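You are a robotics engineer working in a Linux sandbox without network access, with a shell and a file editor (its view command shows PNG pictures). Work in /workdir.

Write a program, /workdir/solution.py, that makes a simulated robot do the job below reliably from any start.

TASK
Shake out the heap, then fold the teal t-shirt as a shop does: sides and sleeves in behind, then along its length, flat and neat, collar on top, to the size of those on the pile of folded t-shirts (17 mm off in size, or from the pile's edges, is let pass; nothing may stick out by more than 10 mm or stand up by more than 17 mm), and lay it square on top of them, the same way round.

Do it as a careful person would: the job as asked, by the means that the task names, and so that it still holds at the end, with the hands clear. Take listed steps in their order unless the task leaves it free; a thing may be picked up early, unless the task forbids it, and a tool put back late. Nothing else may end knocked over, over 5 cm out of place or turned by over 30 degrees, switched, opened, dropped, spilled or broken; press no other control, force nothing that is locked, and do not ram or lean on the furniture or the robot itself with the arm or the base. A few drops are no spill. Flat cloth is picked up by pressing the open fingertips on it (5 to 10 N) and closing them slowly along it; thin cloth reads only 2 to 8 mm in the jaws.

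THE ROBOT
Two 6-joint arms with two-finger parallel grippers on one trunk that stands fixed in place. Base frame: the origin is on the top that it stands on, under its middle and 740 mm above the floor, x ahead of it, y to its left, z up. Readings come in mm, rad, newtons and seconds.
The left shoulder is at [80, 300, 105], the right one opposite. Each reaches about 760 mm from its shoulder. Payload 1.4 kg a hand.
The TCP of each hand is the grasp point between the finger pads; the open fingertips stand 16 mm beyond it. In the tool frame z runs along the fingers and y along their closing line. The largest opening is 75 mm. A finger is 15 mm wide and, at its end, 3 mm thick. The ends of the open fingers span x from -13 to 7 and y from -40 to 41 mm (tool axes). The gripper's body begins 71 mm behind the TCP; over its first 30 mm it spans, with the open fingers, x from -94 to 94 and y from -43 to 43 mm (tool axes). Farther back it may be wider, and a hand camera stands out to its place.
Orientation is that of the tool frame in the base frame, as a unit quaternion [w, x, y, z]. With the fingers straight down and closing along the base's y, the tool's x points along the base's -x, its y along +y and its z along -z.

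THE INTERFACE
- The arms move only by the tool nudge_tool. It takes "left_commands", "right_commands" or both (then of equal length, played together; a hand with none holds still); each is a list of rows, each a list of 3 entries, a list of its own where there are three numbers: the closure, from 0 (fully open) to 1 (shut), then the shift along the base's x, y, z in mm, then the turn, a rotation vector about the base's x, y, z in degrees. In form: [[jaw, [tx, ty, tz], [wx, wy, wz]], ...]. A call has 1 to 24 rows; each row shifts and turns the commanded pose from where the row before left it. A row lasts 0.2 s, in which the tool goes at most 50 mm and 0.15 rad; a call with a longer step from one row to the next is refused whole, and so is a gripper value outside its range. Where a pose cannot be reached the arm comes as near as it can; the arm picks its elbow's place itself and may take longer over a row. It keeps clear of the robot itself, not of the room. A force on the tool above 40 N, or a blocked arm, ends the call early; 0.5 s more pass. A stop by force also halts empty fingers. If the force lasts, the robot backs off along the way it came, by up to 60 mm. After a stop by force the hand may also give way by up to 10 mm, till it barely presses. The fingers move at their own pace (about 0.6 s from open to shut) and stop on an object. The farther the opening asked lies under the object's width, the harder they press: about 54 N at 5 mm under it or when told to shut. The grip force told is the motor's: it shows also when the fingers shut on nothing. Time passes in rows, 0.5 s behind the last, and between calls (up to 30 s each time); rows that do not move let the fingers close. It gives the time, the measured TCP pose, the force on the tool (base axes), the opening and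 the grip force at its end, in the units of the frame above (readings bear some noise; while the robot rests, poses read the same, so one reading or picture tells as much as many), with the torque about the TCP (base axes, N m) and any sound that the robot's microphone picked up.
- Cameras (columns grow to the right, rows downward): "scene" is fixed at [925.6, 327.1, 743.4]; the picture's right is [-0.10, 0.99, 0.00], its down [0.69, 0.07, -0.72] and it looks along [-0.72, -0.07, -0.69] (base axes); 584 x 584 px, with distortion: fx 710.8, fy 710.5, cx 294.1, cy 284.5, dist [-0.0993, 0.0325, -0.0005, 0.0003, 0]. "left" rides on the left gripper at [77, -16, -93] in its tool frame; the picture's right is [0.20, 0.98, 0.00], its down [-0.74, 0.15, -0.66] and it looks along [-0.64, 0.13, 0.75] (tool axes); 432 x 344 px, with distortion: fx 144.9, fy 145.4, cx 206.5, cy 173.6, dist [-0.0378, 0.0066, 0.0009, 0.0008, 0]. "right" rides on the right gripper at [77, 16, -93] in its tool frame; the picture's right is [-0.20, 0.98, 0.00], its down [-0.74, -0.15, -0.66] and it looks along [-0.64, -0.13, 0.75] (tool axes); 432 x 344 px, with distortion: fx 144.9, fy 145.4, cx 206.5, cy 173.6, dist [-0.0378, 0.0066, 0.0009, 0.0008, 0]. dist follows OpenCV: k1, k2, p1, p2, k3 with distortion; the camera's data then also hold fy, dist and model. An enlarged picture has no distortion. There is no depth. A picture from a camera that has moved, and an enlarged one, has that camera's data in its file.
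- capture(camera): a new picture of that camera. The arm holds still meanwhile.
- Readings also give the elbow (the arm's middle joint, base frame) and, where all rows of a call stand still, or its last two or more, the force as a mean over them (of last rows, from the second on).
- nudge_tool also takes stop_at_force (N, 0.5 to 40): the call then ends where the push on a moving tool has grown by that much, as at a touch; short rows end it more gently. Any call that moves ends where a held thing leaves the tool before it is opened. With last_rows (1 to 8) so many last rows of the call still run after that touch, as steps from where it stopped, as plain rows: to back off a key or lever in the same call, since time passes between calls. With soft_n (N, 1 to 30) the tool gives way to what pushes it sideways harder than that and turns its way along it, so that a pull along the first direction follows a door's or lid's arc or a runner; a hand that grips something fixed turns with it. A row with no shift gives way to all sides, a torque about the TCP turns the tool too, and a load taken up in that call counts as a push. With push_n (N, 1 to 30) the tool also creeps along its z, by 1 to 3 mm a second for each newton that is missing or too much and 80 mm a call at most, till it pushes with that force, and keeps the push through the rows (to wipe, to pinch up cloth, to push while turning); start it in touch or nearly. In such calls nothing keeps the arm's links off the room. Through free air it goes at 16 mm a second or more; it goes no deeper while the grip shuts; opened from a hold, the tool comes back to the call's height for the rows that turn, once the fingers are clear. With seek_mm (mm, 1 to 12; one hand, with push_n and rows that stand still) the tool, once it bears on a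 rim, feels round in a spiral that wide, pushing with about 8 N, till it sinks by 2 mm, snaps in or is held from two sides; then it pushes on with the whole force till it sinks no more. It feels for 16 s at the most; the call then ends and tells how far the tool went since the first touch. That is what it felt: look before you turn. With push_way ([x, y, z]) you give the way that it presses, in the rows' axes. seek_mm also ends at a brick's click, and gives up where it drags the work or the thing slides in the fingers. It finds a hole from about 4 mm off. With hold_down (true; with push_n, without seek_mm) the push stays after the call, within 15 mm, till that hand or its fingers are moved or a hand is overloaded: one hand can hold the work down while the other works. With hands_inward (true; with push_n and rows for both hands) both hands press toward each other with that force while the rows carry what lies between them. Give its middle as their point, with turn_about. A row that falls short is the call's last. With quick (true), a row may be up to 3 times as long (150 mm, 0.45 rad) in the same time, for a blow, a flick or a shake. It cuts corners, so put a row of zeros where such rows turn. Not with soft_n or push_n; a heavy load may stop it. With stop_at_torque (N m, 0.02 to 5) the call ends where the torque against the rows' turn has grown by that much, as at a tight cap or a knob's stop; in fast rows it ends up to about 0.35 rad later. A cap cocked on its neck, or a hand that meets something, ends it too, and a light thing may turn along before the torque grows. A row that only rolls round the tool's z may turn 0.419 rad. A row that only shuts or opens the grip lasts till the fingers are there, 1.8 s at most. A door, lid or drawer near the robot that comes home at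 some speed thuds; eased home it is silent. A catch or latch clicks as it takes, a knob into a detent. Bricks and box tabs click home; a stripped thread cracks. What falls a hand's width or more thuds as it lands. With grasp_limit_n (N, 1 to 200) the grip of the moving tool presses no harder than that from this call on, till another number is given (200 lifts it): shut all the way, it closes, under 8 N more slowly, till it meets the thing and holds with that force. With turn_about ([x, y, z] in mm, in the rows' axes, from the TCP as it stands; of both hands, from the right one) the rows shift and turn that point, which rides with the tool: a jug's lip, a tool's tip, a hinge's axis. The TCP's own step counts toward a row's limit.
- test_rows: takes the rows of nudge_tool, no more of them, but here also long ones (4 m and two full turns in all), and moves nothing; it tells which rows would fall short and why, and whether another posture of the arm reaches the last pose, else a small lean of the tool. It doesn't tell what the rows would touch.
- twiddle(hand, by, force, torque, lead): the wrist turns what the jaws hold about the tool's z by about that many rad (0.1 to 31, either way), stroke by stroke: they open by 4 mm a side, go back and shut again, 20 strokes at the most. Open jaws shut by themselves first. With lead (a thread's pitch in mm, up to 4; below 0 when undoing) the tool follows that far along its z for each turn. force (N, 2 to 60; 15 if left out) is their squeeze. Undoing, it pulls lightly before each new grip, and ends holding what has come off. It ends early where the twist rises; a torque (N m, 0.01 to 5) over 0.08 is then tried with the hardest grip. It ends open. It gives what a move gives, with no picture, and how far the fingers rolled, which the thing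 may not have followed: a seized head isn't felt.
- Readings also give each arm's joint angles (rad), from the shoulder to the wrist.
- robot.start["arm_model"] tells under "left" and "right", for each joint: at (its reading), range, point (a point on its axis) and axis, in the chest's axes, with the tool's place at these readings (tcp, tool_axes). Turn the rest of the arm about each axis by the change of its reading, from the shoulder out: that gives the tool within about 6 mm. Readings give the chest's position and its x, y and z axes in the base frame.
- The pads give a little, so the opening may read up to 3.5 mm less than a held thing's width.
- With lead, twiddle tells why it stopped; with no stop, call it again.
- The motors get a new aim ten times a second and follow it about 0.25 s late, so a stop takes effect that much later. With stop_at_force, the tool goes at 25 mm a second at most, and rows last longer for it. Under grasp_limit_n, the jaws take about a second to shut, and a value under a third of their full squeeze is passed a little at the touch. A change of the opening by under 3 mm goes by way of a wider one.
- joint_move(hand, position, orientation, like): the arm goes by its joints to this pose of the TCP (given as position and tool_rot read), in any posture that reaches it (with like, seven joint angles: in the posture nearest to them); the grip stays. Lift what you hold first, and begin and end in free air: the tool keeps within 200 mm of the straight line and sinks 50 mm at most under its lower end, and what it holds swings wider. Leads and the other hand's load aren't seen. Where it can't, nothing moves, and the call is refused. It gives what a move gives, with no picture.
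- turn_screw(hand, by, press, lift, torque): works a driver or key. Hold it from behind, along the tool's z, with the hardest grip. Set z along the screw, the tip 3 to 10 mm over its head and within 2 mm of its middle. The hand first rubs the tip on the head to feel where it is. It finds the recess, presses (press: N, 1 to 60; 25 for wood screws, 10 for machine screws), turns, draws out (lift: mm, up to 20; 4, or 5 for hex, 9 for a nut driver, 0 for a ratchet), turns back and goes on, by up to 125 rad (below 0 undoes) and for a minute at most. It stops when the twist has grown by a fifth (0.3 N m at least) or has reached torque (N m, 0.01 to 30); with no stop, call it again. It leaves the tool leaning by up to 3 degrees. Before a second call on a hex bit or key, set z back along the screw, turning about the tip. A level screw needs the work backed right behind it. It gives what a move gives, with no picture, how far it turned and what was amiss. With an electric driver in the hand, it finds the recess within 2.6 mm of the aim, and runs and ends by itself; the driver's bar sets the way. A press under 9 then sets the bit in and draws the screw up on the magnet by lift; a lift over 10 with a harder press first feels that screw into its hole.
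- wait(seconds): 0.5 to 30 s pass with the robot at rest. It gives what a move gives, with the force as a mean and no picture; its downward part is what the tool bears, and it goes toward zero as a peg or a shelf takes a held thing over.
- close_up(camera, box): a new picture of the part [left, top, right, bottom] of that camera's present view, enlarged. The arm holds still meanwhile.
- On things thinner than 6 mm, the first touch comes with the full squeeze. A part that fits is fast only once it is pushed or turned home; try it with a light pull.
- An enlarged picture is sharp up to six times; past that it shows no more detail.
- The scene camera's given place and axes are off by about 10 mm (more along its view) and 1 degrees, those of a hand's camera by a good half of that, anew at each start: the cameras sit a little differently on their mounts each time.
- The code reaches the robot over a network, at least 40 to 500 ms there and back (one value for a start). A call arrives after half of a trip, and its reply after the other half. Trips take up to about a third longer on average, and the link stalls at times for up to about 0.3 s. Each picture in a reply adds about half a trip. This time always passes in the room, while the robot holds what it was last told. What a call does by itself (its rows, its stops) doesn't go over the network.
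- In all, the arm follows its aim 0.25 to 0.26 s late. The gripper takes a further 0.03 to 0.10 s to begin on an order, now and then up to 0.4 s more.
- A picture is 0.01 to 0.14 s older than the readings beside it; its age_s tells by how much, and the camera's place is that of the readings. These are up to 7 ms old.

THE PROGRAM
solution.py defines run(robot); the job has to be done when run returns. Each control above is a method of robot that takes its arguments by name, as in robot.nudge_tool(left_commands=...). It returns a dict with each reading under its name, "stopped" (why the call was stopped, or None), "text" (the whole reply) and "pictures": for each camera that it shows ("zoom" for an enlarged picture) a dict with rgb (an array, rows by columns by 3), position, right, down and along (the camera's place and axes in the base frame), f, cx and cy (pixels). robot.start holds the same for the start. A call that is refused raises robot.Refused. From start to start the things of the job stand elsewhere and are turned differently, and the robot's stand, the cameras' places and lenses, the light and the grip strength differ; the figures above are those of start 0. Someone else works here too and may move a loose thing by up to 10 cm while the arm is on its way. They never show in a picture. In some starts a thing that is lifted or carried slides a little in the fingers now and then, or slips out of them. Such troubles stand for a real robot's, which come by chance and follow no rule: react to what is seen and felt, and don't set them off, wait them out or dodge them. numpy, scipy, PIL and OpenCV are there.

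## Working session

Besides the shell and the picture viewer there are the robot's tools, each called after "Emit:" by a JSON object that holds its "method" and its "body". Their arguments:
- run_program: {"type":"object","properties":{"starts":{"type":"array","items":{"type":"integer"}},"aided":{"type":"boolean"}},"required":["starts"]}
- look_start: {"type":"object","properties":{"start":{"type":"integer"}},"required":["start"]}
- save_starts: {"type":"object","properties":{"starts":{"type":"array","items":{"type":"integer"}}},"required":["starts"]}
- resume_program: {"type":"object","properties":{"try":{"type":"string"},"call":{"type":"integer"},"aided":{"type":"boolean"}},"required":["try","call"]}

Start 0 reads:
time_s: 0.0
left_position: [397.2, 294.3, 118.1]
left_tool_rot: [-0.002, -0.004, 1.0, -0.007]
left_force: [0.1, -0.4, -1.2]
left_moment: [-0.04, -0.01, 0.0]
left_opening: 74.7
left_gripper_force: 0.1
left_joint angles: [0.009, 0.431, 0.0, 1.328, 1.386, 1.557, 0.016]
left_elbow: [189.4, 298.5, 346.9]
right_position: [397.4, -294.0, 125.3]
right_tool_rot: [-0.005, 0.001, 1.0, 0.006]
right_force: [-0.4, 0.9, -0.1]
right_moment: [-0.01, 0.0, -0.02]
right_opening: 74.9
right_gripper_force: 0.1
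right_joint angles: [0.01, 0.442, 0.0, 1.285, 1.426, 1.559, 0.012]
right_elbow: [192.8, -297.9, 342.7]
chest position: [0.2, 0.0, 104.9]
chest axes: [[1.0, 0.0, 0.0], [0.0, 1.0, 0.0], [0.0, 0.0, 1.0]]
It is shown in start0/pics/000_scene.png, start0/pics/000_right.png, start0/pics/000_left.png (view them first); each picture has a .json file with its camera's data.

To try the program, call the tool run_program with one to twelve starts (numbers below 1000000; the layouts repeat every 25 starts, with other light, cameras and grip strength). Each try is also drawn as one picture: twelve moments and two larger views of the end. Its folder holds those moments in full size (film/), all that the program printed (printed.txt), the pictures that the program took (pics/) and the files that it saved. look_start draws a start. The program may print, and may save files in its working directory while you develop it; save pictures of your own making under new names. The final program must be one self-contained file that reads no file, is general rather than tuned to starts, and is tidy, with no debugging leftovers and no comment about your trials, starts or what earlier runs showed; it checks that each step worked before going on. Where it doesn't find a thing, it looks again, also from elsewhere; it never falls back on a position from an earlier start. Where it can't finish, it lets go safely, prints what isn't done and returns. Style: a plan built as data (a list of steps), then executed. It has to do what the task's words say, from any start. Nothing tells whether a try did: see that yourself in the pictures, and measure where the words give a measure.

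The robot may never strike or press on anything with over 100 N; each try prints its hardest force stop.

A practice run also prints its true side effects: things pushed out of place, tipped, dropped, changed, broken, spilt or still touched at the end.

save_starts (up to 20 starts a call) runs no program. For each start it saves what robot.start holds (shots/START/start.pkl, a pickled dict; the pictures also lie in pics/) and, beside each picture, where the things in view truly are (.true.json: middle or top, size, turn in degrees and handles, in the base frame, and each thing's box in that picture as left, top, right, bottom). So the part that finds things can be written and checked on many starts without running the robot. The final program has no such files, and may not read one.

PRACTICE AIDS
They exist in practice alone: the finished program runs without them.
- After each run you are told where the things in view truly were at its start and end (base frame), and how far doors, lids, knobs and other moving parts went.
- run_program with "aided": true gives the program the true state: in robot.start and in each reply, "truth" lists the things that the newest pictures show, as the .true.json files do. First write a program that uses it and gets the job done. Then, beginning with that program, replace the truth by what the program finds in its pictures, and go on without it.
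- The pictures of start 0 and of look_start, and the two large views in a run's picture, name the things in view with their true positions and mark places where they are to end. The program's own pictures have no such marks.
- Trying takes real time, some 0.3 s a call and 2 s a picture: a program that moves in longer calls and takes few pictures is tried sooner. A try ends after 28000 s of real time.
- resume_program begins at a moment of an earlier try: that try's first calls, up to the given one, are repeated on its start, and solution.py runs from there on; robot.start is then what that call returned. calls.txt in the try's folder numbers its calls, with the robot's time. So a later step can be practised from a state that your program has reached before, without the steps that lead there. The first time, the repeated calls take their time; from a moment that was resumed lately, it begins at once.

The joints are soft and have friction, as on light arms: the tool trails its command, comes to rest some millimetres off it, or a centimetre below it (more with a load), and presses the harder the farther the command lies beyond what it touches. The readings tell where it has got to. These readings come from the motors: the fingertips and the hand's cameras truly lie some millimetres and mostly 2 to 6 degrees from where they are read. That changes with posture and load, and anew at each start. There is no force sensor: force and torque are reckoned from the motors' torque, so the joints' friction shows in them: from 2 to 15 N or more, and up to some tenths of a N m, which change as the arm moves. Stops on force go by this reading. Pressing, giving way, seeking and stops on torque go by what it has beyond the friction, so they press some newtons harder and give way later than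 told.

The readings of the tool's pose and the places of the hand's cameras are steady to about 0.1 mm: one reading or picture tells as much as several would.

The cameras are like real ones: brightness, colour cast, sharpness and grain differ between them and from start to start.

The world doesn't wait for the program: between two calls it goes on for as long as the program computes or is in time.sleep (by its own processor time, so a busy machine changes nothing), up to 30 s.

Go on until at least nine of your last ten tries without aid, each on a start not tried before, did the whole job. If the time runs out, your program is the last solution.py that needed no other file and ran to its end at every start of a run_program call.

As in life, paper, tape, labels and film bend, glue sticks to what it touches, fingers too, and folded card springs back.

```bash
cd /workdir; ls -laR . | head -50; nproc; free -g; python3 -V; pip list 2>/dev/null
```

```text
.:
total 16
drwxr-xr-x  4 agent agent 4096 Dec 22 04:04 .
drwxr-xr-x 22 root  root  4096 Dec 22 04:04 ..
drwxr-xr-x  2 agent agent 4096 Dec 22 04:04 pics
drwxr-xr-x  3 agent agent 4096 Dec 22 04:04 start0

./pics:
total 8
drwxr-xr-x 2 agent agent 4096 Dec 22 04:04 .
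drwxr-xr-x 4 agent agent 4096 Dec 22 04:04 ..

./start0:
total 12
drwxr-xr-x 3 agent agent 4096 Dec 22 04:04 .
drwxr-xr-x 4 agent agent 4096 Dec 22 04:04 ..
drwxr-xr-x 2 agent agent 4096 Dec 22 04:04 pics

./start0/pics:
total 848
drwxr-xr-x 2 agent agent   4096 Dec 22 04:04 .
drwxr-xr-x 3 agent agent   4096 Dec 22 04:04 ..
-rw-r--r-- 1 agent agent    272 Jan  1  1970 000_left.json
-rw-r--r-- 1 agent agent 193029 Jan  1  1970 000_left.png
-rw-r--r-- 1 agent agent    274 Jan  1  1970 000_right.json
-rw-r--r-- 1 agent agent 185770 Jan  1  1970 000_right.png
-rw-r--r-- 1 agent agent    273 Jan  1  1970 000_scene.json
-rw-r--r-- 1 agent agent 459802 Jan  1  1970 000_scene.png
2
               total        used        free      shared  buff/cache   available
Mem:               3           0           3           0           0           3
Swap:              0           0           0
Python 3.13.15
```

View /workdir/start0/pics/000_scene.png

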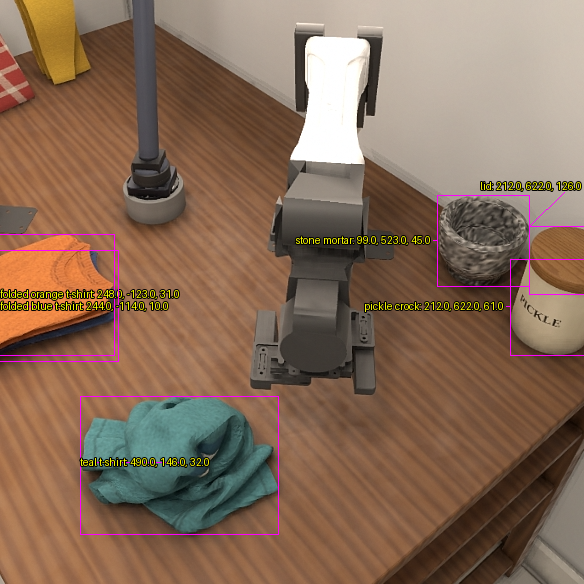

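View /workdir/start0/pics/000_right.png

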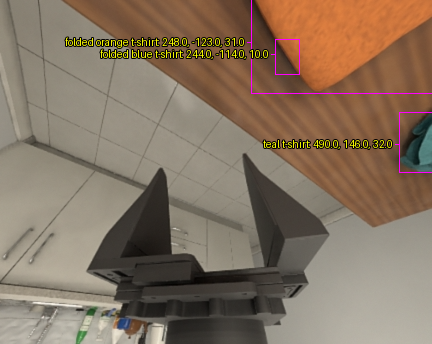

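View /workdir/start0/pics/000_left.png

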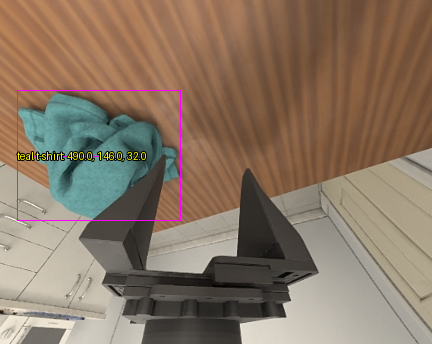

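Emit:
{"method": "save_starts", "body": {"starts": [0,1,2,3,4,5,6,7,8,9,10,11,12,13,14,15,16,17,18,19]}}

```text
shots/0: start.pkl, pics/000_scene.true.json, pics/000_right.true.json, pics/000_left.true.json
shots/1: start.pkl, pics/000_scene.true.json, pics/000_right.true.json, pics/000_left.true.json
shots/2: start.pkl, pics/000_scene.true.json, pics/000_right.true.json, pics/000_left.true.json
shots/3: start.pkl, pics/000_scene.true.json, pics/000_right.true.json, pics/000_left.true.json
shots/4: start.pkl, pics/000_scene.true.json, pics/000_right.true.json, pics/000_left.true.json
shots/5: start.pkl, pics/000_scene.true.json, pics/000_right.true.json, pics/000_left.true.json
shots/6: start.pkl, pics/000_scene.true.json, pics/000_right.true.json, pics/000_left.true.json
shots/7: start.pkl, pics/000_scene.true.json, pics/000_right.true.json, pics/000_left.true.json
shots/8: start.pkl, pics/000_scene.true.json, pics/000_right.true.json, pics/000_left.true.json
shots/9: start.pkl, pics/000_scene.true.json, pics/000_right.true.json, pics/000_left.true.json
shots/10: start.pkl, pics/000_scene.true.json, pics/000_right.true.json, pics/000_left.true.json
shots/11: start.pkl, pics/000_scene.true.json, pics/000_right.true.json, pics/000_left.true.json
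shots/12: start.pkl, pics/000_scene.true.json, pics/000_right.true.json, pics/000_left.true.json
shots/13: start.pkl, pics/000_scene.true.json, pics/000_right.true.json, pics/000_left.true.json
shots/14: start.pkl, pics/000_scene.true.json, pics/000_right.true.json, pics/000_left.true.json
shots/15: start.pkl, pics/000_scene.true.json, pics/000_right.true.json, pics/000_left.true.json
shots/16: start.pkl, pics/000_scene.true.json, pics/000_right.true.json, pics/000_left.true.json
shots/17: start.pkl, pics/000_scene.true.json, pics/000_right.true.json, pics/000_left.true.json
shots/18: start.pkl, pics/000_scene.true.json, pics/000_right.true.json, pics/000_left.true.json
shots/19: start.pkl, pics/000_scene.true.json, pics/000_right.true.json, pics/000_left.true.json
```

```bash
cd /workdir; cat start0/pics/*.json; python3 -c "
import numpy, scipy, cv2, PIL
print(numpy.__version__, scipy.__version__, cv2.__version__, PIL.__version__)"; python3 -c "import matplotlib" ; python3 -c "import numba"; python3 -c "import torch"; python3 -c "import mujoco"; which gcc g++ cc clang; python3 -c "help('modules')" 2>/dev/null | head -80
```

```text
{"position": [320.7, 278.9, 211.3], "right": [-0.2096, 0.9777, -0.012], "down": [0.7386, 0.1663, 0.6534], "along": [0.6408, 0.128, -0.7569], "f": 144.9, "cx": 206.5, "cy": 173.6, "fy": 145.4, "dist": [-0.0378, 0.0066, 0.0009, 0.0008, 0], "model": "radial", "age_s": 0.014}{"position": [321.7, -278.1, 219.5], "right": [0.2049, 0.9787, 0.0111], "down": [0.7444, -0.1633, 0.6475], "along": [0.6355, -0.1244, -0.762], "f": 144.9, "cx": 206.5, "cy": 173.6, "fy": 145.4, "dist": [-0.0378, 0.0066, 0.0009, 0.0008, 0], "model": "radial", "age_s": 0.038}{"position": [925.6, 327.1, 743.4], "right": [-0.1025, 0.9947, 0.0], "down": [0.6873, 0.0708, -0.7229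], "along": [-0.7191, -0.0741, -0.691], "f": 710.8, "cx": 294.1, "cy": 284.5, "fy": 710.5, "dist": [-0.0993, 0.0325, -0.0005, 0.0003, 0], "model": "radial", "age_s": 0.097}2.3.5 1.16.1 4.12.0 12.3.0

Please wait a moment while I gather a list of all available modules...

OpenGL              _stat               fcntl               readline
PIL                 _statistics         filecmp             reprlib
__future__          _string             fileinput           resource
__hello__           _strptime           fnmatch             rlcompleter
__phello__          _struct             fractions           robot_link
_abc                _suggestions        fsspec              runpy
_aix_support        _symtable           ftplib              sched
_android_support    _sysconfig          functools           scipy
_apple_support      _sysconfigdata__linux_x86_64-linux-gnu gc                  secrets
_ast                _testbuffer         genericpath         select
_asyncio            _testcapi           getopt              selectors
_bisect             _testclinic         getpass             shelve
_blake2             _testclinic_limited gettext             shlex
_bz2                _testexternalinspection glfw                shutil
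_codecs             _testimportmultiple glob                signal
_codecs_cn          _testinternalcapi   graphlib            site
_codecs_hk          _testlimitedcapi    grp                 smtplib
_codecs_iso2022     _testmultiphase     gzip                socket
_codecs_jp          _testsinglephase    hashlib             socketserver
_codecs_kr          _thread             heapq               sqlite3
_codecs_tw          _threading_local    hmac                sre_compile
_collections        _tokenize           html                sre_constants
_collections_abc    _tracemalloc        http                sre_parse
_colorize           _typing             idlelib             ssl
_compat_pickle      _uuid               imaplib             stat
_compression        _warnings           importlib           statistics
_contextvars        _weakref            importlib_resources string
_csv                _weakrefset         inspect             stringprep
_ctypes             _xxtestfuzz         io                  struct
_ctypes_test        _zoneinfo           ipaddress           subprocess
_curses             abc                 itertools           symtable
_curses_panel       absl                json                sys
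_datetime           antigravity         keyword             sysconfig
_dbm                argparse            linecache           syslog
_decimal            array               locale              tabnanny
_elementtree        ast                 logging             tarfile
_functools          asyncio             lzma                tempfile
_gdbm               atexit              mailbox             termios
_hashlib            base64              marshal             test
_heapq              bdb                 math                textwrap
_imp                binascii            mimetypes           this
_interpchannels     bisect              mmap                threading
_interpqueues       builtins            modulefinder        time
_interpreters       bz2                 mujoco              timeit
_io                 cProfile            multiprocessing     tkinter
_ios_support        calendar            netrc               token
_json               cmath               ntpath              tokenize
_locale             cmd                 nturl2path          tomllib
_lsprof             code                numbers             trace
_lzma               codecs              numpy               traceback
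_markupbase         codeop              opcode              tracemalloc
_md5                collections         operator            tty
_multibytecodec     colorsys            optparse            turtle
_multiprocessing    compileall          os                  turtledemo
_opcode             concurrent          pathlib             types
_opcode_metadata    configparser        pdb                 typing
_operator           contextlib          pickle              typing_extensions
_osx_support        contextvars         pickletools         unicodedata
_pickle             copy                pkgutil             unittest
_posixshmem         copyreg             platform            urllib
_posixsubprocess    csv                 plistlib            uuid
_py_abc             ctypes              poplib              venv
_pydatetime         curses              posix               warnings
_pydecimal          cv2                 posixpath           wave
_pyio               dataclasses         pprint              weakref
_pylong             datetime            profile             webbrowser
_pyrepl             dbm                 pstats              wsgiref
_queue              decimal             pty                 xml
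_random             difflib             pwd                 xmlrpc
_sha1               dis                 py_compile          xxlimited
_sha2               doctest             pyclbr              xxlimited_35
_sha3               email               pydoc               xxsubtype
_signal             encodings           pydoc_data          zipapp
_sitebuiltins       ensurepip           pyexpat             zipfile
_socket             enum                queue               zipimport
_sqlite3            errno               quopri              zipp
_sre                etils               random              zlibTraceback (most recent call last):
  File "<string>", line 1, in <module>
    import matplotlib
ModuleNotFoundError: No module named 'matplotlib'
Traceback (most recent call last):
  File "<string>", line 1, in <module>
    import numba
ModuleNotFoundError: No module named 'numba'
Traceback (most recent call last):
  File "<string>", line 1, in <module>
    import torch
ModuleNotFoundError: No module named 'torch'
which: no gcc in (/usr/local/sbin:/usr/local/bin:/usr/sbin:/usr/bin:/sbin:/bin)
which: no g++ in (/usr/local/sbin:/usr/local/bin:/usr/sbin:/usr/bin:/sbin:/bin)
which: no cc in (/usr/local/sbin:/usr/local/bin:/usr/sbin:/usr/bin:/sbin:/bin)
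which: no clang in (/usr/local/sbin:/usr/local/bin:/usr/sbin:/usr/bin:/sbin:/bin)
```

Emit:
{"method": "save_starts", "body": {"starts": [20,21,22,23,24,25,26,50]}}

```text
shots/20: start.pkl, pics/000_scene.true.json, pics/000_right.true.json, pics/000_left.true.json
shots/21: start.pkl, pics/000_scene.true.json, pics/000_right.true.json, pics/000_left.true.json
shots/22: start.pkl, pics/000_scene.true.json, pics/000_right.true.json, pics/000_left.true.json
shots/23: start.pkl, pics/000_scene.true.json, pics/000_right.true.json, pics/000_left.true.json
shots/24: start.pkl, pics/000_scene.true.json, pics/000_right.true.json, pics/000_left.true.json
shots/25: start.pkl, pics/000_scene.true.json, pics/000_right.true.json, pics/000_left.true.json
shots/26: start.pkl, pics/000_scene.true.json, pics/000_right.true.json, pics/000_left.true.json
shots/50: start.pkl, pics/000_scene.true.json, pics/000_right.true.json, pics/000_left.true.json
```

```bash
cd /workdir; python3 -c "
import pickle,numpy as np
s=pickle.load(open('shots/0/start.pkl','rb'))
for k,v in s.items():
    if k=='pictures':
        for c,p in v.items(): print(c,{a:(b.shape if hasattr(b,'shape') and b.ndim>1 else b) for a,b in p.items()})
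    else: print(k,repr(v))
"; cat shots/0/pics/000_scene.true.json; python3 -c "import mujoco; print(mujoco.__version__)"
mkdir -p dev; cat > dev/mont.py <<'E'
import cv2,numpy as np,sys
def mont(ims,cols,size=None,labels=None):
    out=[]
    for i,im in enumerate(ims):
        if isinstance(im,str): im=cv2.imread(im)
        if im.ndim==2: im=cv2.cvtColor(im,cv2.COLOR_GRAY2BGR)
        if size: im=cv2.resize(im,size,interpolation=cv2.INTER_AREA)
        im=im.copy()
        if labels: cv2.putText(im,str(labels[i]),(5,20),0,0.6,(0,255,255),2)
        out.append(im)
    while len(out)%cols: out.append(np.zeros_like(out[0]))
    return np.vstack([np.hstack(out[i:i+cols]) for i in range(0,len(out),cols)])
E
python3 -c "
import sys; sys.path.insert(0,'dev')
from mont import *
cv2.imwrite('dev/m1.png',mont([f'shots/{i}/pics/000_scene.png' for i in range(12)],4,(450,450),list(range(12))))
"
```

```text
stopped None
text 'time_s: 0.0\nleft_position: [397.2, 294.3, 118.1]\nleft_tool_rot: [-0.002, -0.004, 1.0, -0.007]\nleft_force: [0.1, -0.4, -1.2]\nleft_moment: [-0.04, -0.01, 0.0]\nleft_opening: 74.7\nleft_gripper_force: 0.1\nleft_joint angles: [0.009, 0.431, 0.0, 1.328, 1.386, 1.557, 0.016]\nleft_elbow: [189.4, 298.5, 346.9]\nright_position: [397.4, -294.0, 125.3]\nright_tool_rot: [-0.005, 0.001, 1.0, 0.006]\nright_force: [-0.4, 0.9, -0.1]\nright_moment: [-0.01, 0.0, -0.02]\nright_opening: 74.9\nright_gripper_force: 0.1\nright_joint angles: [0.01, 0.442, 0.0, 1.285, 1.426, 1.559, 0.012]\nright_elbow: [192.8, -297.9, 342.7]\nchest position: [0.2, 0.0, 104.9]\nchest axes: [[1.0, 0.0, 0.0], [0.0, 1.0, 0.0], [0.0, 0.0, 1.0]]'
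time_s 0.0
left_position [397.2, 294.3, 118.1]
left_tool_rot [-0.002, -0.004, 1.0, -0.007]
left_force [0.1, -0.4, -1.2]
left_moment [-0.04, -0.01, 0.0]
left_opening 74.7
left_gripper_force 0.1
left_joint angles [0.009, 0.431, 0.0, 1.328, 1.386, 1.557, 0.016]
left_elbow [189.4, 298.5, 346.9]
right_position [397.4, -294.0, 125.3]
right_tool_rot [-0.005, 0.001, 1.0, 0.006]
right_force [-0.4, 0.9, -0.1]
right_moment [-0.01, 0.0, -0.02]
right_opening 74.9
right_gripper_force 0.1
right_joint angles [0.01, 0.442, 0.0, 1.285, 1.426, 1.559, 0.012]
right_elbow [192.8, -297.9, 342.7]
chest position [0.2, 0.0, 104.9]
chest axes [[1.0, 0.0, 0.0], [0.0, 1.0, 0.0], [0.0, 0.0, 1.0]]
scene {'position': array([925.6, 327.1, 743.4]), 'right': array([-0.1025,  0.9947,  0.    ]), 'down': array([ 0.6873,  0.0708, -0.7229]), 'along': array([-0.7191, -0.0741, -0.691 ]), 'f': 710.8, 'cx': 294.1, 'cy': 284.5, 'fy': 710.5, 'dist': array([-0.0993,  0.0325, -0.0005,  0.0003,  0.    ]), 'model': 'radial', 'age_s': 0.097, 'rgb': (584, 584, 3)}
right {'position': array([ 321.7, -278.1,  219.5]), 'right': array([0.2049, 0.9787, 0.0111]), 'down': array([ 0.7444, -0.1633,  0.6475]), 'along': array([ 0.6355, -0.1244, -0.762 ]), 'f': 144.9, 'cx': 206.5, 'cy': 173.6, 'fy': 145.4, 'dist': array([-0.0378,  0.0066,  0.0009,  0.0008,  0.    ]), 'model': 'radial', 'age_s': 0.038, 'rgb': (344, 432, 3)}
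left {'position': array([320.7, 278.9, 211.3]), 'right': array([-0.2096,  0.9777, -0.012 ]), 'down': array([0.7386, 0.1663, 0.6534]), 'along': array([ 0.6408,  0.128 , -0.7569]), 'f': 144.9, 'cx': 206.5, 'cy': 173.6, 'fy': 145.4, 'dist': array([-0.0378,  0.0066,  0.0009,  0.0008,  0.    ]), 'model': 'radial', 'age_s': 0.014, 'rgb': (344, 432, 3)}
arm_model {'left': {'at': [0.00838, 0.43075, 0.0, 1.32802, 1.38614, 1.55718, 0.01484], 'range': [[-2.58309, 3.01942], [-1.53589, 2.05949], [0.0, 0.0], [0.03491, 3.05433], [-1.53589, 1.53589], [0.03491, 3.10669], [-2.05949, 2.05949]], 'point': [[60.0, 300.0, -40.9], [80.0, 299.8, 0.0], [80.0, 299.8, 0.0], [190.2, 298.9, 239.9], [442.1, 296.7, 253.1], [481.4, 296.4, 179.0], [441.8, 296.3, 143.8]], 'axis': [[0.0, 0.0, -1.0], [0.0084, 1.0, 0.0], [0.0, 0.0, 0.0], [0.0084, 1.0, 0.0], [0.0084, 1.0, 0.0], [1.0, -0.0084, -0.0032], [0.0033, 0.0136, 0.9999]], 'slides': [False, False, False, False, False, False, False], 'tcp': [397.3, 294.2, 13.0], 'tool_axes': [[-1.0, -0.0064, 0.0034], [-0.0065, 0.9999, -0.0136], [-0.0033, -0.0136, -0.9999]]}, 'right': {'at': [0.00977, 0.44157, 0.0, 1.28491, 1.42611, 1.55806, 0.01239], 'range': [[-2.58309, 3.01942], [-1.53589, 2.05949], [0.0, 0.0], [0.03491, 3.05433], [-1.53589, 1.53589], [0.03491, 3.10669], [-2.05949, 2.05949]], 'point': [[60.0, -300.0, -40.9], [80.0, -299.8, 0.0], [80.0, -299.8, 0.0], [192.8, -298.7, 238.7], [444.1, -296.2, 260.0], [482.8, -295.8, 185.6], [442.9, -295.8, 150.8]], 'axis': [[0.0, 0.0, 1.0], [-0.0099, 1.0, 0.0], [0.0, 0.0, 0.0], [-0.0099, 1.0, 0.0], [-0.0099, 1.0, 0.0], [-0.9999, -0.0099, 0.0109], [-0.0111, 0.0127, -0.9999]], 'slides': [False, False, False, False, False, False, False], 'tcp': [397.5, -294.0, 20.3], 'tool_axes': [[-0.9999, 0.0025, 0.0111], [0.0026, 0.9999, 0.0127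], [-0.0111, 0.0127, -0.9999]]}}
{"time_s": 0.0, "things": [{"name": "teal t-shirt", "centre": [490.0, 146.0, 32.0], "corners": [[528.0, 45.0, 2.0], [510.0, 266.0, 4.0], [454.0, 253.0, 4.0], [440.0, 29.0, 8.0]], "top_z": 111.0, "own_corners": [[430.0, 198.0, 1.0], [488.0, 154.0, 1.0], [455.0, 42.0, 1.0], [505.0, 239.0, 1.0]], "lies_open": 0.2, "neck": [533.0, 71.0, 5.0], "box": [80, 396, 278, 534]}, {"name": "folded orange t-shirt", "centre": [248.0, -123.0, 31.0], "size": [189.0, 229.0, 21.0], "yaw": 37.0, "tilt": 0, "foot_top_z": [21.0, 42.0], "box": [-11, 234, 114, 355]}, {"name": "folded blue t-shirt", "centre": [244.0, -114.0, 10.0], "size": [189.0, 229.0, 21.0], "yaw": 34.0, "tilt": 0, "foot_top_z": [-2.0, 22.0], "box": [-11, 250, 118, 361]}, {"name": "lid", "centre": [212.0, 622.0, 126.0], "size": [115.0, 115.0, 27.0], "yaw": 45.0, "tilt": 0, "foot_top_z": [112.0, 140.0], "box": [529, 226, 599, 294]}, {"name": "pickle crock", "centre": [212.0, 622.0, 61.0], "size": [111.0, 111.0, 122.0], "yaw": 45.0, "tilt": 0, "foot_top_z": [0.0, 122.0], "box": [510, 259, 599, 355]}, {"name": "stone mortar", "centre": [99.0, 523.0, 45.0], "size": [130.0, 127.0, 90.0], "yaw": 45.0, "tilt": 0, "foot_top_z": [0.0, 90.0], "box": [437, 195, 529, 286]}]}3.10.0
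```

View /workdir/dev/m1.png

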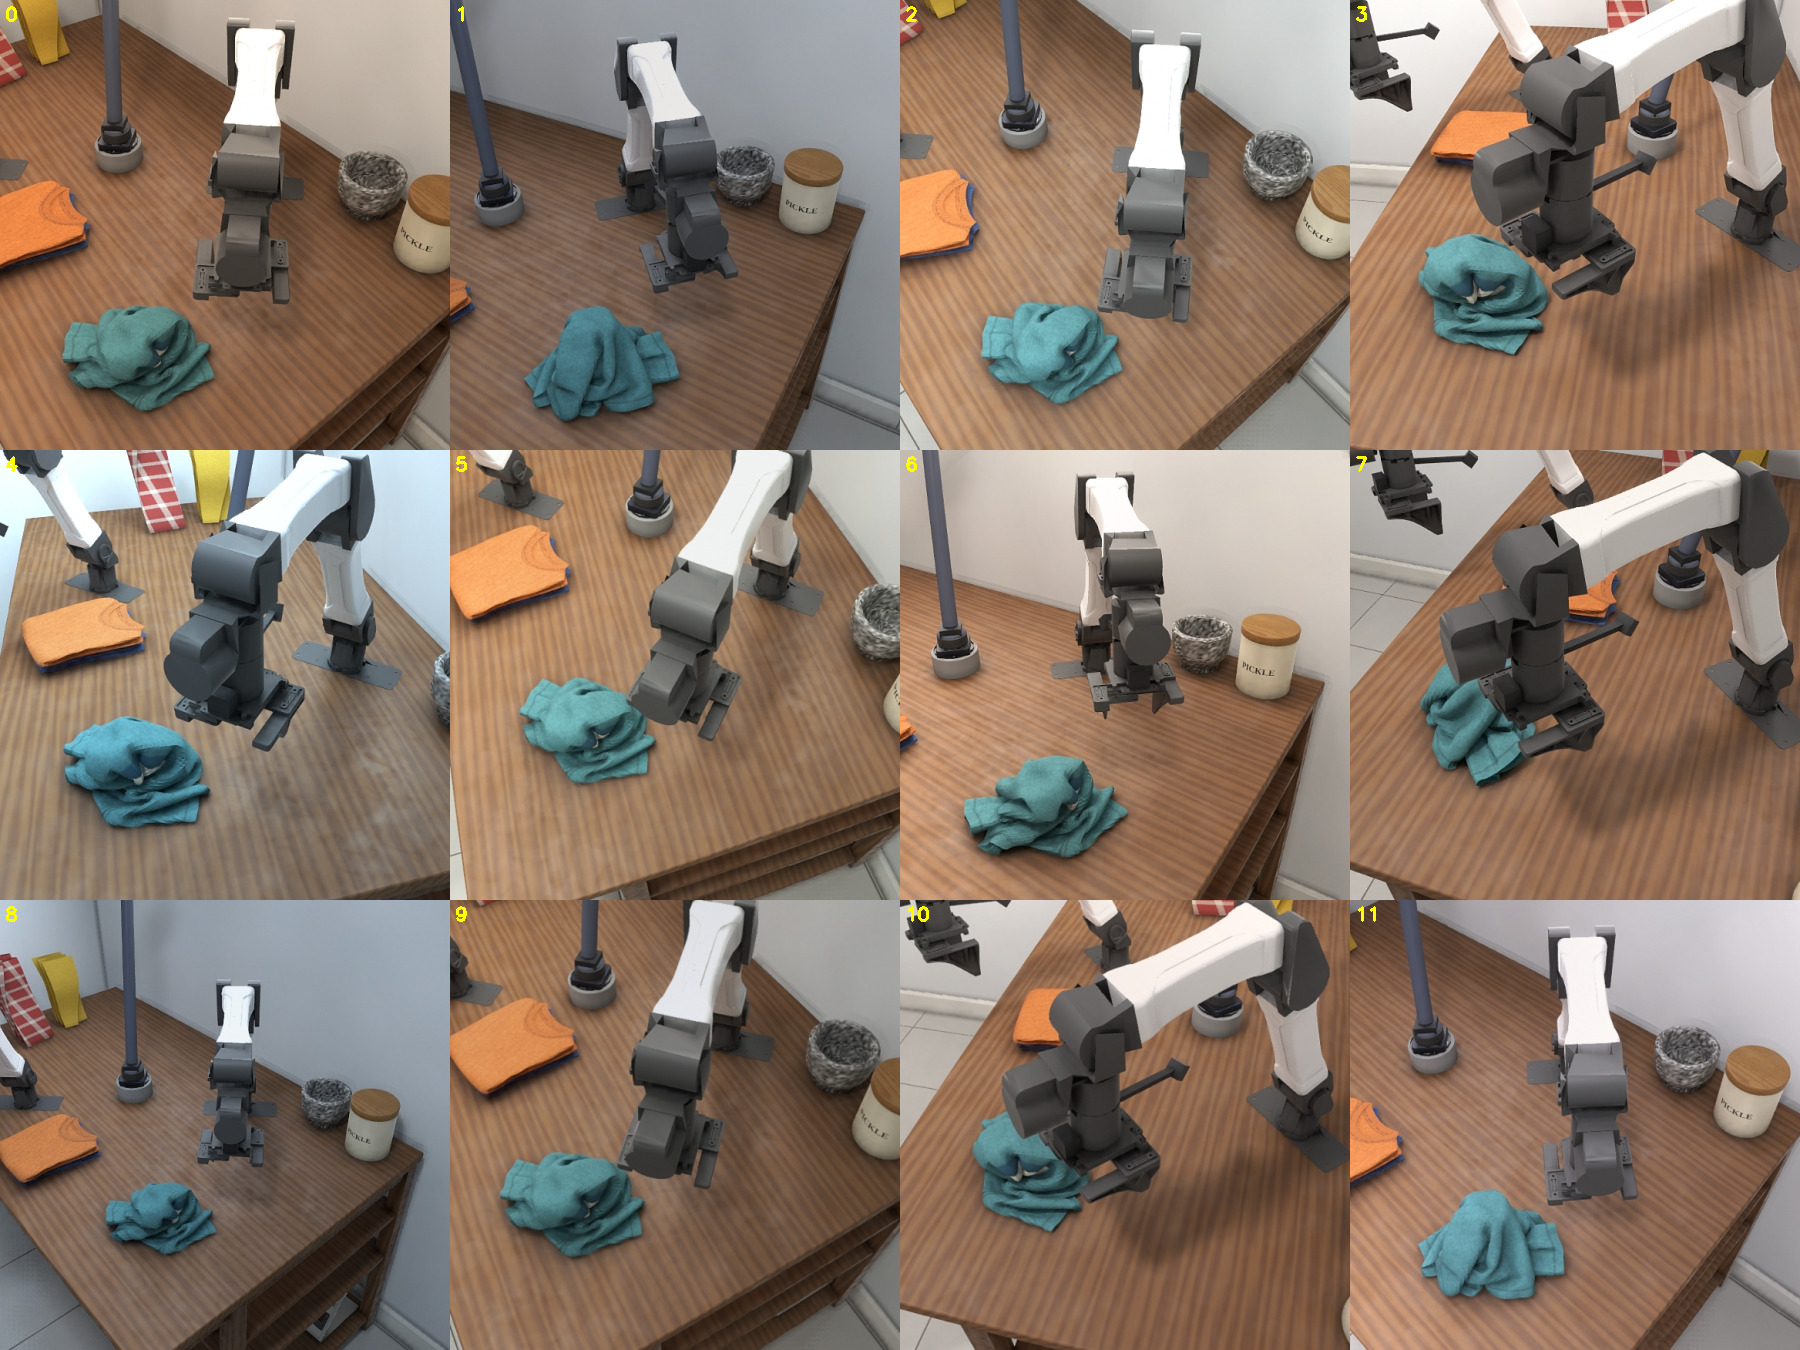

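```bash
cd /workdir; python3 -c "
import sys; sys.path.insert(0,'dev')
from mont import *
L=list(range(12,27))+[50]
cv2.imwrite('dev/m1.png',mont([f'shots/{i}/pics/000_scene.png' for i in L],4,(400,400),L))
import json,pickle
for i in list(range(27))+[50]:
    s=pickle.load(open(f'shots/{i}/start.pkl','rb'))
    T={}
    for c in ['scene','left','right']:
        for t in json.load(open(f'shots/{i}/pics/000_{c}.true.json'))['things']: T[t['name']]=t
    p=s['pictures']['scene']
    t=T['teal t-shirt']
    print(i,'cam',p['position'].round(),round(p['f']),p['rgb'].shape[:2],'hf',s['pictures']['left']['f'],'| teal',t['centre'],t['top_z'],t['lies_open'],'|',[(k[7:10],v['centre'],v['size'],v['yaw']) for k,v in T.items() if 'folded' in k], [(k[:6],v['centre'][:2]) for k,v in T.items() if 'shirt' not in k and k!='lid'])
"
```

```text
0 cam [926. 327. 743.] 711 (584, 584) hf 144.9 | teal [490.0, 146.0, 32.0] 111.0 0.2 | [('ora', [248.0, -123.0, 31.0], [189.0, 229.0, 21.0], 37.0), ('blu', [244.0, -114.0, 10.0], [189.0, 229.0, 21.0], 34.0)] [('pickle', [212.0, 622.0]), ('stone ', [99.0, 523.0])]
1 cam [1001.  113.  728.] 711 (584, 584) hf 144.9 | teal [472.0, 137.0, 32.0] 111.0 0.21 | [('ora', [254.0, -185.0, 31.0], [189.0, 229.0, 21.0], 35.0), ('blu', [249.0, -176.0, 10.0], [189.0, 229.0, 21.0], 33.0)] [('pickle', [212.0, 622.0]), ('stone ', [99.0, 523.0])]
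2 cam [791. 318. 853.] 711 (584, 584) hf 144.9 | teal [490.0, 146.0, 32.0] 111.0 0.2 | [('ora', [259.0, -157.0, 31.0], [189.0, 229.0, 21.0], 23.0), ('blu', [250.0, -153.0, 10.0], [189.0, 229.0, 21.0], 20.0)] [('pickle', [212.0, 622.0]), ('stone ', [99.0, 523.0])]
3 cam [727. 677. 594.] 711 (584, 584) hf 144.9 | teal [490.0, 146.0, 32.0] 111.0 0.2 | [('ora', [255.0, -192.0, 31.0], [189.0, 229.0, 21.0], 42.0), ('blu', [248.0, -185.0, 10.0], [189.0, 229.0, 21.0], 39.0)] []
4 cam [891. 552. 596.] 711 (584, 584) hf 144.9 | teal [490.0, 146.0, 32.0] 111.0 0.2 | [('ora', [257.0, -171.0, 31.0], [189.0, 229.0, 21.0], 60.0), ('blu', [242.0, -173.0, 10.0], [189.0, 229.0, 21.0], 58.0)] [('stone ', [99.0, 523.0])]
5 cam [777. 452. 791.] 711 (584, 584) hf 144.9 | teal [490.0, 146.0, 32.0] 111.0 0.2 | [('ora', [270.0, -171.0, 31.0], [189.0, 229.0, 21.0], 56.0), ('blu', [253.0, -172.0, 10.0], [189.0, 229.0, 21.0], 53.0)] [('pickle', [212.0, 622.0]), ('stone ', [99.0, 523.0])]
6 cam [1093.  114.  595.] 711 (584, 584) hf 144.9 | teal [490.0, 146.0, 32.0] 111.0 0.2 | [('ora', [267.0, -187.0, 31.0], [189.0, 229.0, 21.0], 50.0), ('blu', [253.0, -184.0, 10.0], [189.0, 229.0, 21.0], 47.0)] [('pickle', [212.0, 622.0]), ('stone ', [99.0, 523.0])]
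7 cam [616. 706. 625.] 711 (584, 584) hf 144.9 | teal [472.0, 137.0, 32.0] 111.0 0.21 | [('ora', [211.0, -103.0, 31.0], [189.0, 229.0, 21.0], 57.0), ('blu', [195.0, -104.0, 10.0], [189.0, 229.0, 21.0], 54.0)] [('pickle', [212.0, 622.0]), ('stone ', [99.0, 523.0])]
8 cam [1294.  331.  872.] 711 (584, 584) hf 144.9 | teal [490.0, 146.0, 32.0] 111.0 0.2 | [('ora', [278.0, -161.0, 31.0], [189.0, 229.0, 21.0], 44.0), ('blu', [270.0, -155.0, 10.0], [189.0, 229.0, 21.0], 42.0)] [('pickle', [212.0, 622.0]), ('stone ', [99.0, 523.0])]
9 cam [851. 388. 777.] 711 (584, 584) hf 144.9 | teal [490.0, 146.0, 32.0] 111.0 0.2 | [('ora', [204.0, -88.0, 31.0], [189.0, 229.0, 21.0], 55.0), ('blu', [188.0, -89.0, 10.0], [189.0, 229.0, 21.0], 52.0)] [('pickle', [212.0, 622.0]), ('stone ', [99.0, 523.0])]
10 cam [641. 664. 672.] 711 (584, 584) hf 144.9 | teal [490.0, 146.0, 32.0] 111.0 0.2 | [('ora', [256.0, -133.0, 31.0], [189.0, 229.0, 21.0], 53.0), ('blu', [240.0, -133.0, 10.0], [189.0, 229.0, 21.0], 51.0)] [('pickle', [212.0, 622.0]), ('stone ', [99.0, 523.0])]
11 cam [884. 240. 814.] 711 (584, 584) hf 144.9 | teal [472.0, 137.0, 32.0] 111.0 0.21 | [('ora', [262.0, -156.0, 31.0], [189.0, 229.0, 21.0], 39.0), ('blu', [257.0, -147.0, 10.0], [189.0, 229.0, 21.0], 37.0)] [('pickle', [212.0, 622.0]), ('stone ', [99.0, 523.0])]
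12 cam [1745.  201.  956.] 711 (584, 584) hf 144.9 | teal [490.0, 146.0, 32.0] 111.0 0.2 | [('ora', [208.0, -90.0, 31.0], [189.0, 229.0, 21.0], 48.0), ('blu', [195.0, -86.0, 10.0], [189.0, 229.0, 21.0], 46.0)] [('pickle', [212.0, 622.0]), ('stone ', [99.0, 523.0])]
13 cam [799. 280. 861.] 711 (584, 584) hf 144.9 | teal [472.0, 137.0, 32.0] 111.0 0.21 | [('ora', [253.0, -120.0, 31.0], [189.0, 229.0, 21.0], 73.0), ('blu', [245.0, -119.0, 10.0], [189.0, 229.0, 21.0], 71.0)] [('pickle', [212.0, 622.0]), ('stone ', [99.0, 523.0])]
14 cam [805. 272. 862.] 711 (584, 584) hf 144.9 | teal [490.0, 146.0, 32.0] 111.0 0.2 | [('ora', [250.0, -169.0, 31.0], [189.0, 229.0, 21.0], 60.0), ('blu', [235.0, -171.0, 10.0], [189.0, 229.0, 21.0], 57.0)] [('pickle', [212.0, 622.0]), ('stone ', [99.0, 523.0])]
15 cam [1091.  130.  597.] 711 (584, 584) hf 144.9 | teal [490.0, 146.0, 32.0] 111.0 0.2 | [('ora', [222.0, -110.0, 31.0], [189.0, 229.0, 21.0], 21.0), ('blu', [212.0, -107.0, 10.0], [189.0, 229.0, 21.0], 19.0)] [('pickle', [212.0, 622.0]), ('stone ', [99.0, 523.0])]
16 cam [1039.  348.  585.] 711 (584, 584) hf 144.9 | teal [490.0, 146.0, 32.0] 111.0 0.2 | [('ora', [219.0, -107.0, 31.0], [189.0, 229.0, 21.0], 38.0), ('blu', [215.0, -98.0, 10.0], [189.0, 229.0, 21.0], 36.0)] [('pickle', [212.0, 622.0]), ('stone ', [99.0, 523.0])]
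17 cam [853. 552. 642.] 711 (584, 584) hf 144.9 | teal [490.0, 146.0, 32.0] 111.0 0.2 | [('ora', [242.0, -122.0, 31.0], [189.0, 229.0, 21.0], 15.0), ('blu', [233.0, -118.0, 10.0], [189.0, 229.0, 21.0], 12.0)] [('stone ', [99.0, 523.0])]
18 cam [952. 270. 742.] 711 (584, 584) hf 144.9 | teal [490.0, 146.0, 32.0] 111.0 0.2 | [('ora', [226.0, -106.0, 31.0], [189.0, 229.0, 21.0], 45.0), ('blu', [217.0, -101.0, 10.0], [189.0, 229.0, 21.0], 43.0)] [('pickle', [212.0, 622.0]), ('stone ', [99.0, 523.0])]
19 cam [933. 334. 733.] 711 (584, 584) hf 144.9 | teal [490.0, 146.0, 32.0] 111.0 0.2 | [('ora', [258.0, -188.0, 31.0], [189.0, 229.0, 21.0], 56.0), ('blu', [242.0, -189.0, 10.0], [189.0, 229.0, 21.0], 53.0)] [('pickle', [212.0, 622.0]), ('stone ', [99.0, 523.0])]
20 cam [811. 356. 824.] 711 (584, 584) hf 144.9 | teal [472.0, 137.0, 32.0] 111.0 0.21 | [('ora', [255.0, -186.0, 31.0], [189.0, 229.0, 21.0], 45.0), ('blu', [246.0, -181.0, 10.0], [189.0, 229.0, 21.0], 42.0)] [('pickle', [212.0, 622.0]), ('stone ', [99.0, 523.0])]
21 cam [1741.  227.  958.] 711 (584, 584) hf 144.9 | teal [472.0, 137.0, 32.0] 111.0 0.21 | [('ora', [211.0, -88.0, 31.0], [189.0, 229.0, 21.0], 47.0), ('blu', [201.0, -84.0, 10.0], [189.0, 229.0, 21.0], 44.0)] [('pickle', [212.0, 622.0]), ('stone ', [99.0, 523.0])]
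22 cam [1355.  353.  770.] 711 (584, 584) hf 144.9 | teal [490.0, 146.0, 32.0] 111.0 0.2 | [('ora', [245.0, -135.0, 31.0], [189.0, 229.0, 21.0], 32.0), ('blu', [239.0, -127.0, 10.0], [189.0, 229.0, 21.0], 29.0)] [('pickle', [212.0, 622.0]), ('stone ', [99.0, 523.0])]
23 cam [1044.  196.  656.] 711 (584, 584) hf 144.9 | teal [472.0, 137.0, 32.0] 111.0 0.21 | [('ora', [251.0, -115.0, 31.0], [189.0, 229.0, 21.0], 77.0), ('blu', [243.0, -115.0, 10.0], [189.0, 229.0, 21.0], 74.0)] [('pickle', [212.0, 622.0]), ('stone ', [99.0, 523.0])]
24 cam [-309. -118.  687.] 629 (584, 584) hf 144.9 | teal [163.0, -131.0, 32.0] 111.0 0.21 | [('ora', [244.0, 195.0, 31.0], [189.0, 229.0, 21.0], -83.0), ('blu', [256.0, 205.0, 10.0], [189.0, 229.0, 21.0], -86.0)] [('pickle', [690.0, -290.0]), ('stone ', [700.0, -140.0])]
25 cam [1717.  106. 1015.] 711 (584, 584) hf 144.9 | teal [490.0, 146.0, 32.0] 111.0 0.2 | [('ora', [248.0, -123.0, 31.0], [189.0, 229.0, 21.0], 37.0), ('blu', [244.0, -114.0, 10.0], [189.0, 229.0, 21.0], 34.0)] [('pickle', [212.0, 622.0]), ('stone ', [99.0, 523.0])]
26 cam [659. 653. 676.] 711 (584, 584) hf 144.9 | teal [472.0, 137.0, 32.0] 111.0 0.21 | [('ora', [254.0, -185.0, 31.0], [189.0, 229.0, 21.0], 35.0), ('blu', [249.0, -176.0, 10.0], [189.0, 229.0, 21.0], 33.0)] [('pickle', [212.0, 622.0]), ('stone ', [99.0, 523.0])]
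50 cam [1049.  276.  615.] 711 (584, 584) hf 144.9 | teal [490.0, 146.0, 32.0] 111.0 0.2 | [('ora', [248.0, -123.0, 31.0], [189.0, 229.0, 21.0], 37.0), ('blu', [244.0, -114.0, 10.0], [189.0, 229.0, 21.0], 34.0)] [('pickle', [212.0, 622.0]), ('stone ', [99.0, 523.0])]
```

View /workdir/dev/m1.png

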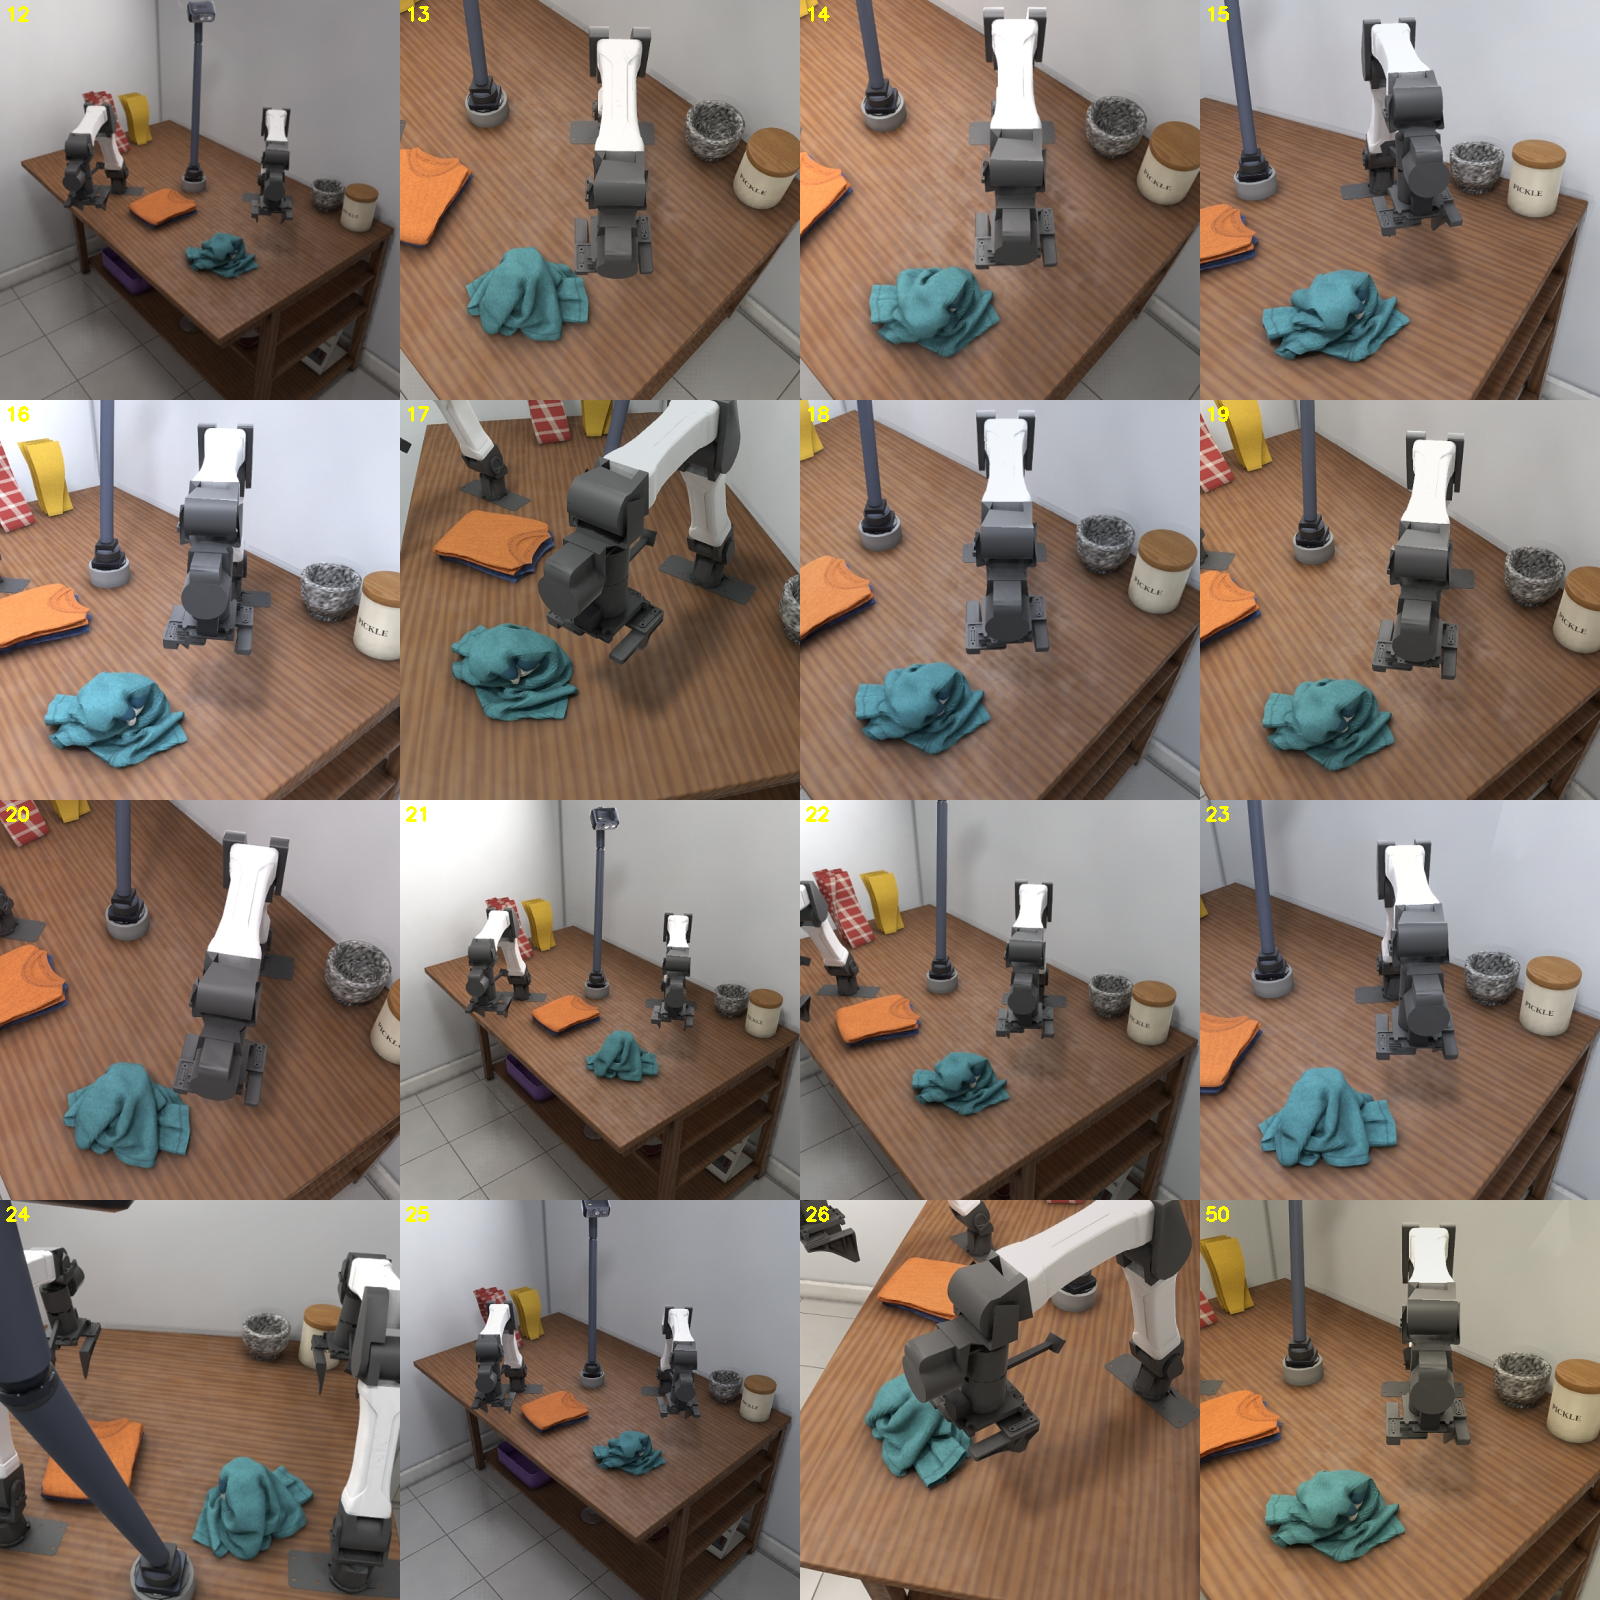

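```bash
cd /workdir; cat > dev/geo.py <<'E'
import numpy as np,cv2,json,pickle
def project(p,P):
    P=np.asarray(P,float)-np.asarray(p['position'])
    z=P@np.asarray(p['along']); zz=np.maximum(z,1e-3)
    x=P@np.asarray(p['right'])/zz; y=P@np.asarray(p['down'])/zz
    d=p.get('dist')
    r2=x*x+y*y
    ok=(z>1)&(r2<(6 if p['f']<300 else 1))
    if d is not None:
        k1,k2,p1,p2,k3=d
        g=1+k1*r2+k2*r2*r2+k3*r2**3
        x,y=x*g+2*p1*x*y+p2*(r2+2*x*x),y*g+p1*(r2+2*y*y)+2*p2*x*y
    u=p['f']*x+p['cx']; v=p.get('fy',p['f'])*y+p['cy']
    return np.stack([np.where(ok,u,-1e4),np.where(ok,v,-1e4)],-1)
def top(p,x0=-300,x1=900,y0=-700,y1=800,s=2.0,z=0,grid=True):
    xs=np.arange(x1,x0,-s); ys=np.arange(y1,y0,-s)
    X,Y=np.meshgrid(xs,ys,indexing='ij')
    uv=project(p,np.stack([X,Y,np.full_like(X,z)],-1)).astype(np.float32)
    im=cv2.remap(np.ascontiguousarray(p['rgb'][...,::-1]),uv[...,0],uv[...,1],cv2.INTER_LINEAR)
    if grid:
        for x in range(int(np.ceil(x0/100))*100,x1+1,100):
            r=int((x1-x)/s); cv2.line(im,(0,r),(im.shape[1],r),(255,255,255) if x==0 else (90,90,90),1); cv2.putText(im,str(x),(2,r-2),0,0.4,(0,255,255),1)
        for y in range(int(np.ceil(y0/100))*100,y1+1,100):
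            c=int((y1-y)/s); cv2.line(im,(c,0),(c,im.shape[0]),(255,255,255) if y==0 else (90,90,90),1); cv2.putText(im,str(y),(c+2,12),0,0.4,(0,255,255),1)
    return im
def loadpic(path):
    p=json.load(open(path[:-4]+'.json')); p['rgb']=cv2.imread(path)[...,::-1].copy()
    for k in('position','right','down','along'): p[k]=np.array(p[k])
    return p
E
python3 -c "
import sys; sys.path.insert(0,'dev')
from geo import *; from mont import *
ims=[top(pickle.load(open(f'shots/{i}/start.pkl','rb'))['pictures']['scene'],-800,1000,-900,900,2.2) for i in (21,24)]
cv2.imwrite('dev/m1.png',mont(ims,2))
for i in (0,1,24):
  print(open(f'shots/{i}/pics/000_scene.true.json').read()[:420])
"
```

```text
{"time_s": 0.0, "things": [{"name": "teal t-shirt", "centre": [490.0, 146.0, 32.0], "corners": [[528.0, 45.0, 2.0], [510.0, 266.0, 4.0], [454.0, 253.0, 4.0], [440.0, 29.0, 8.0]], "top_z": 111.0, "own_corners": [[430.0, 198.0, 1.0], [488.0, 154.0, 1.0], [455.0, 42.0, 1.0], [505.0, 239.0, 1.0]], "lies_open": 0.2, "neck": [533.0, 71.0, 5.0], "box": [80, 396, 278, 534]}, {"name": "folded orange t-shirt", "centre": [248.0
{"time_s": 0.0, "things": [{"name": "teal t-shirt", "centre": [472.0, 137.0, 32.0], "corners": [[507.0, 30.0, 4.0], [522.0, 254.0, 8.0], [434.0, 238.0, 2.0], [452.0, 17.0, 4.0]], "top_z": 111.0, "own_corners": [[531.0, 84.0, 1.0], [474.0, 129.0, 1.0], [507.0, 241.0, 1.0], [457.0, 44.0, 1.0]], "lies_open": 0.21, "neck": [429.0, 212.0, 5.0], "box": [95, 397, 298, 547]}, {"name": "folded orange t-shirt", "centre": [254.
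{"time_s": 0.0, "things": [{"name": "teal t-shirt", "centre": [163.0, -131.0, 32.0], "corners": [[62.0, -80.0, 4.0], [211.0, -248.0, 8.0], [261.0, -175.0, 2.0], [92.0, -31.0, 4.0]], "top_z": 111.0, "own_corners": [[84.0, -135.0, 1.0], [156.0, -126.0, 1.0], [212.0, -229.0, 1.0], [108.0, -54.0, 1.0]], "lies_open": 0.21, "neck": [247.0, -153.0, 5.0], "box": [279, 374, 459, 525]}, {"name": "folded orange t-shirt", "centr
```

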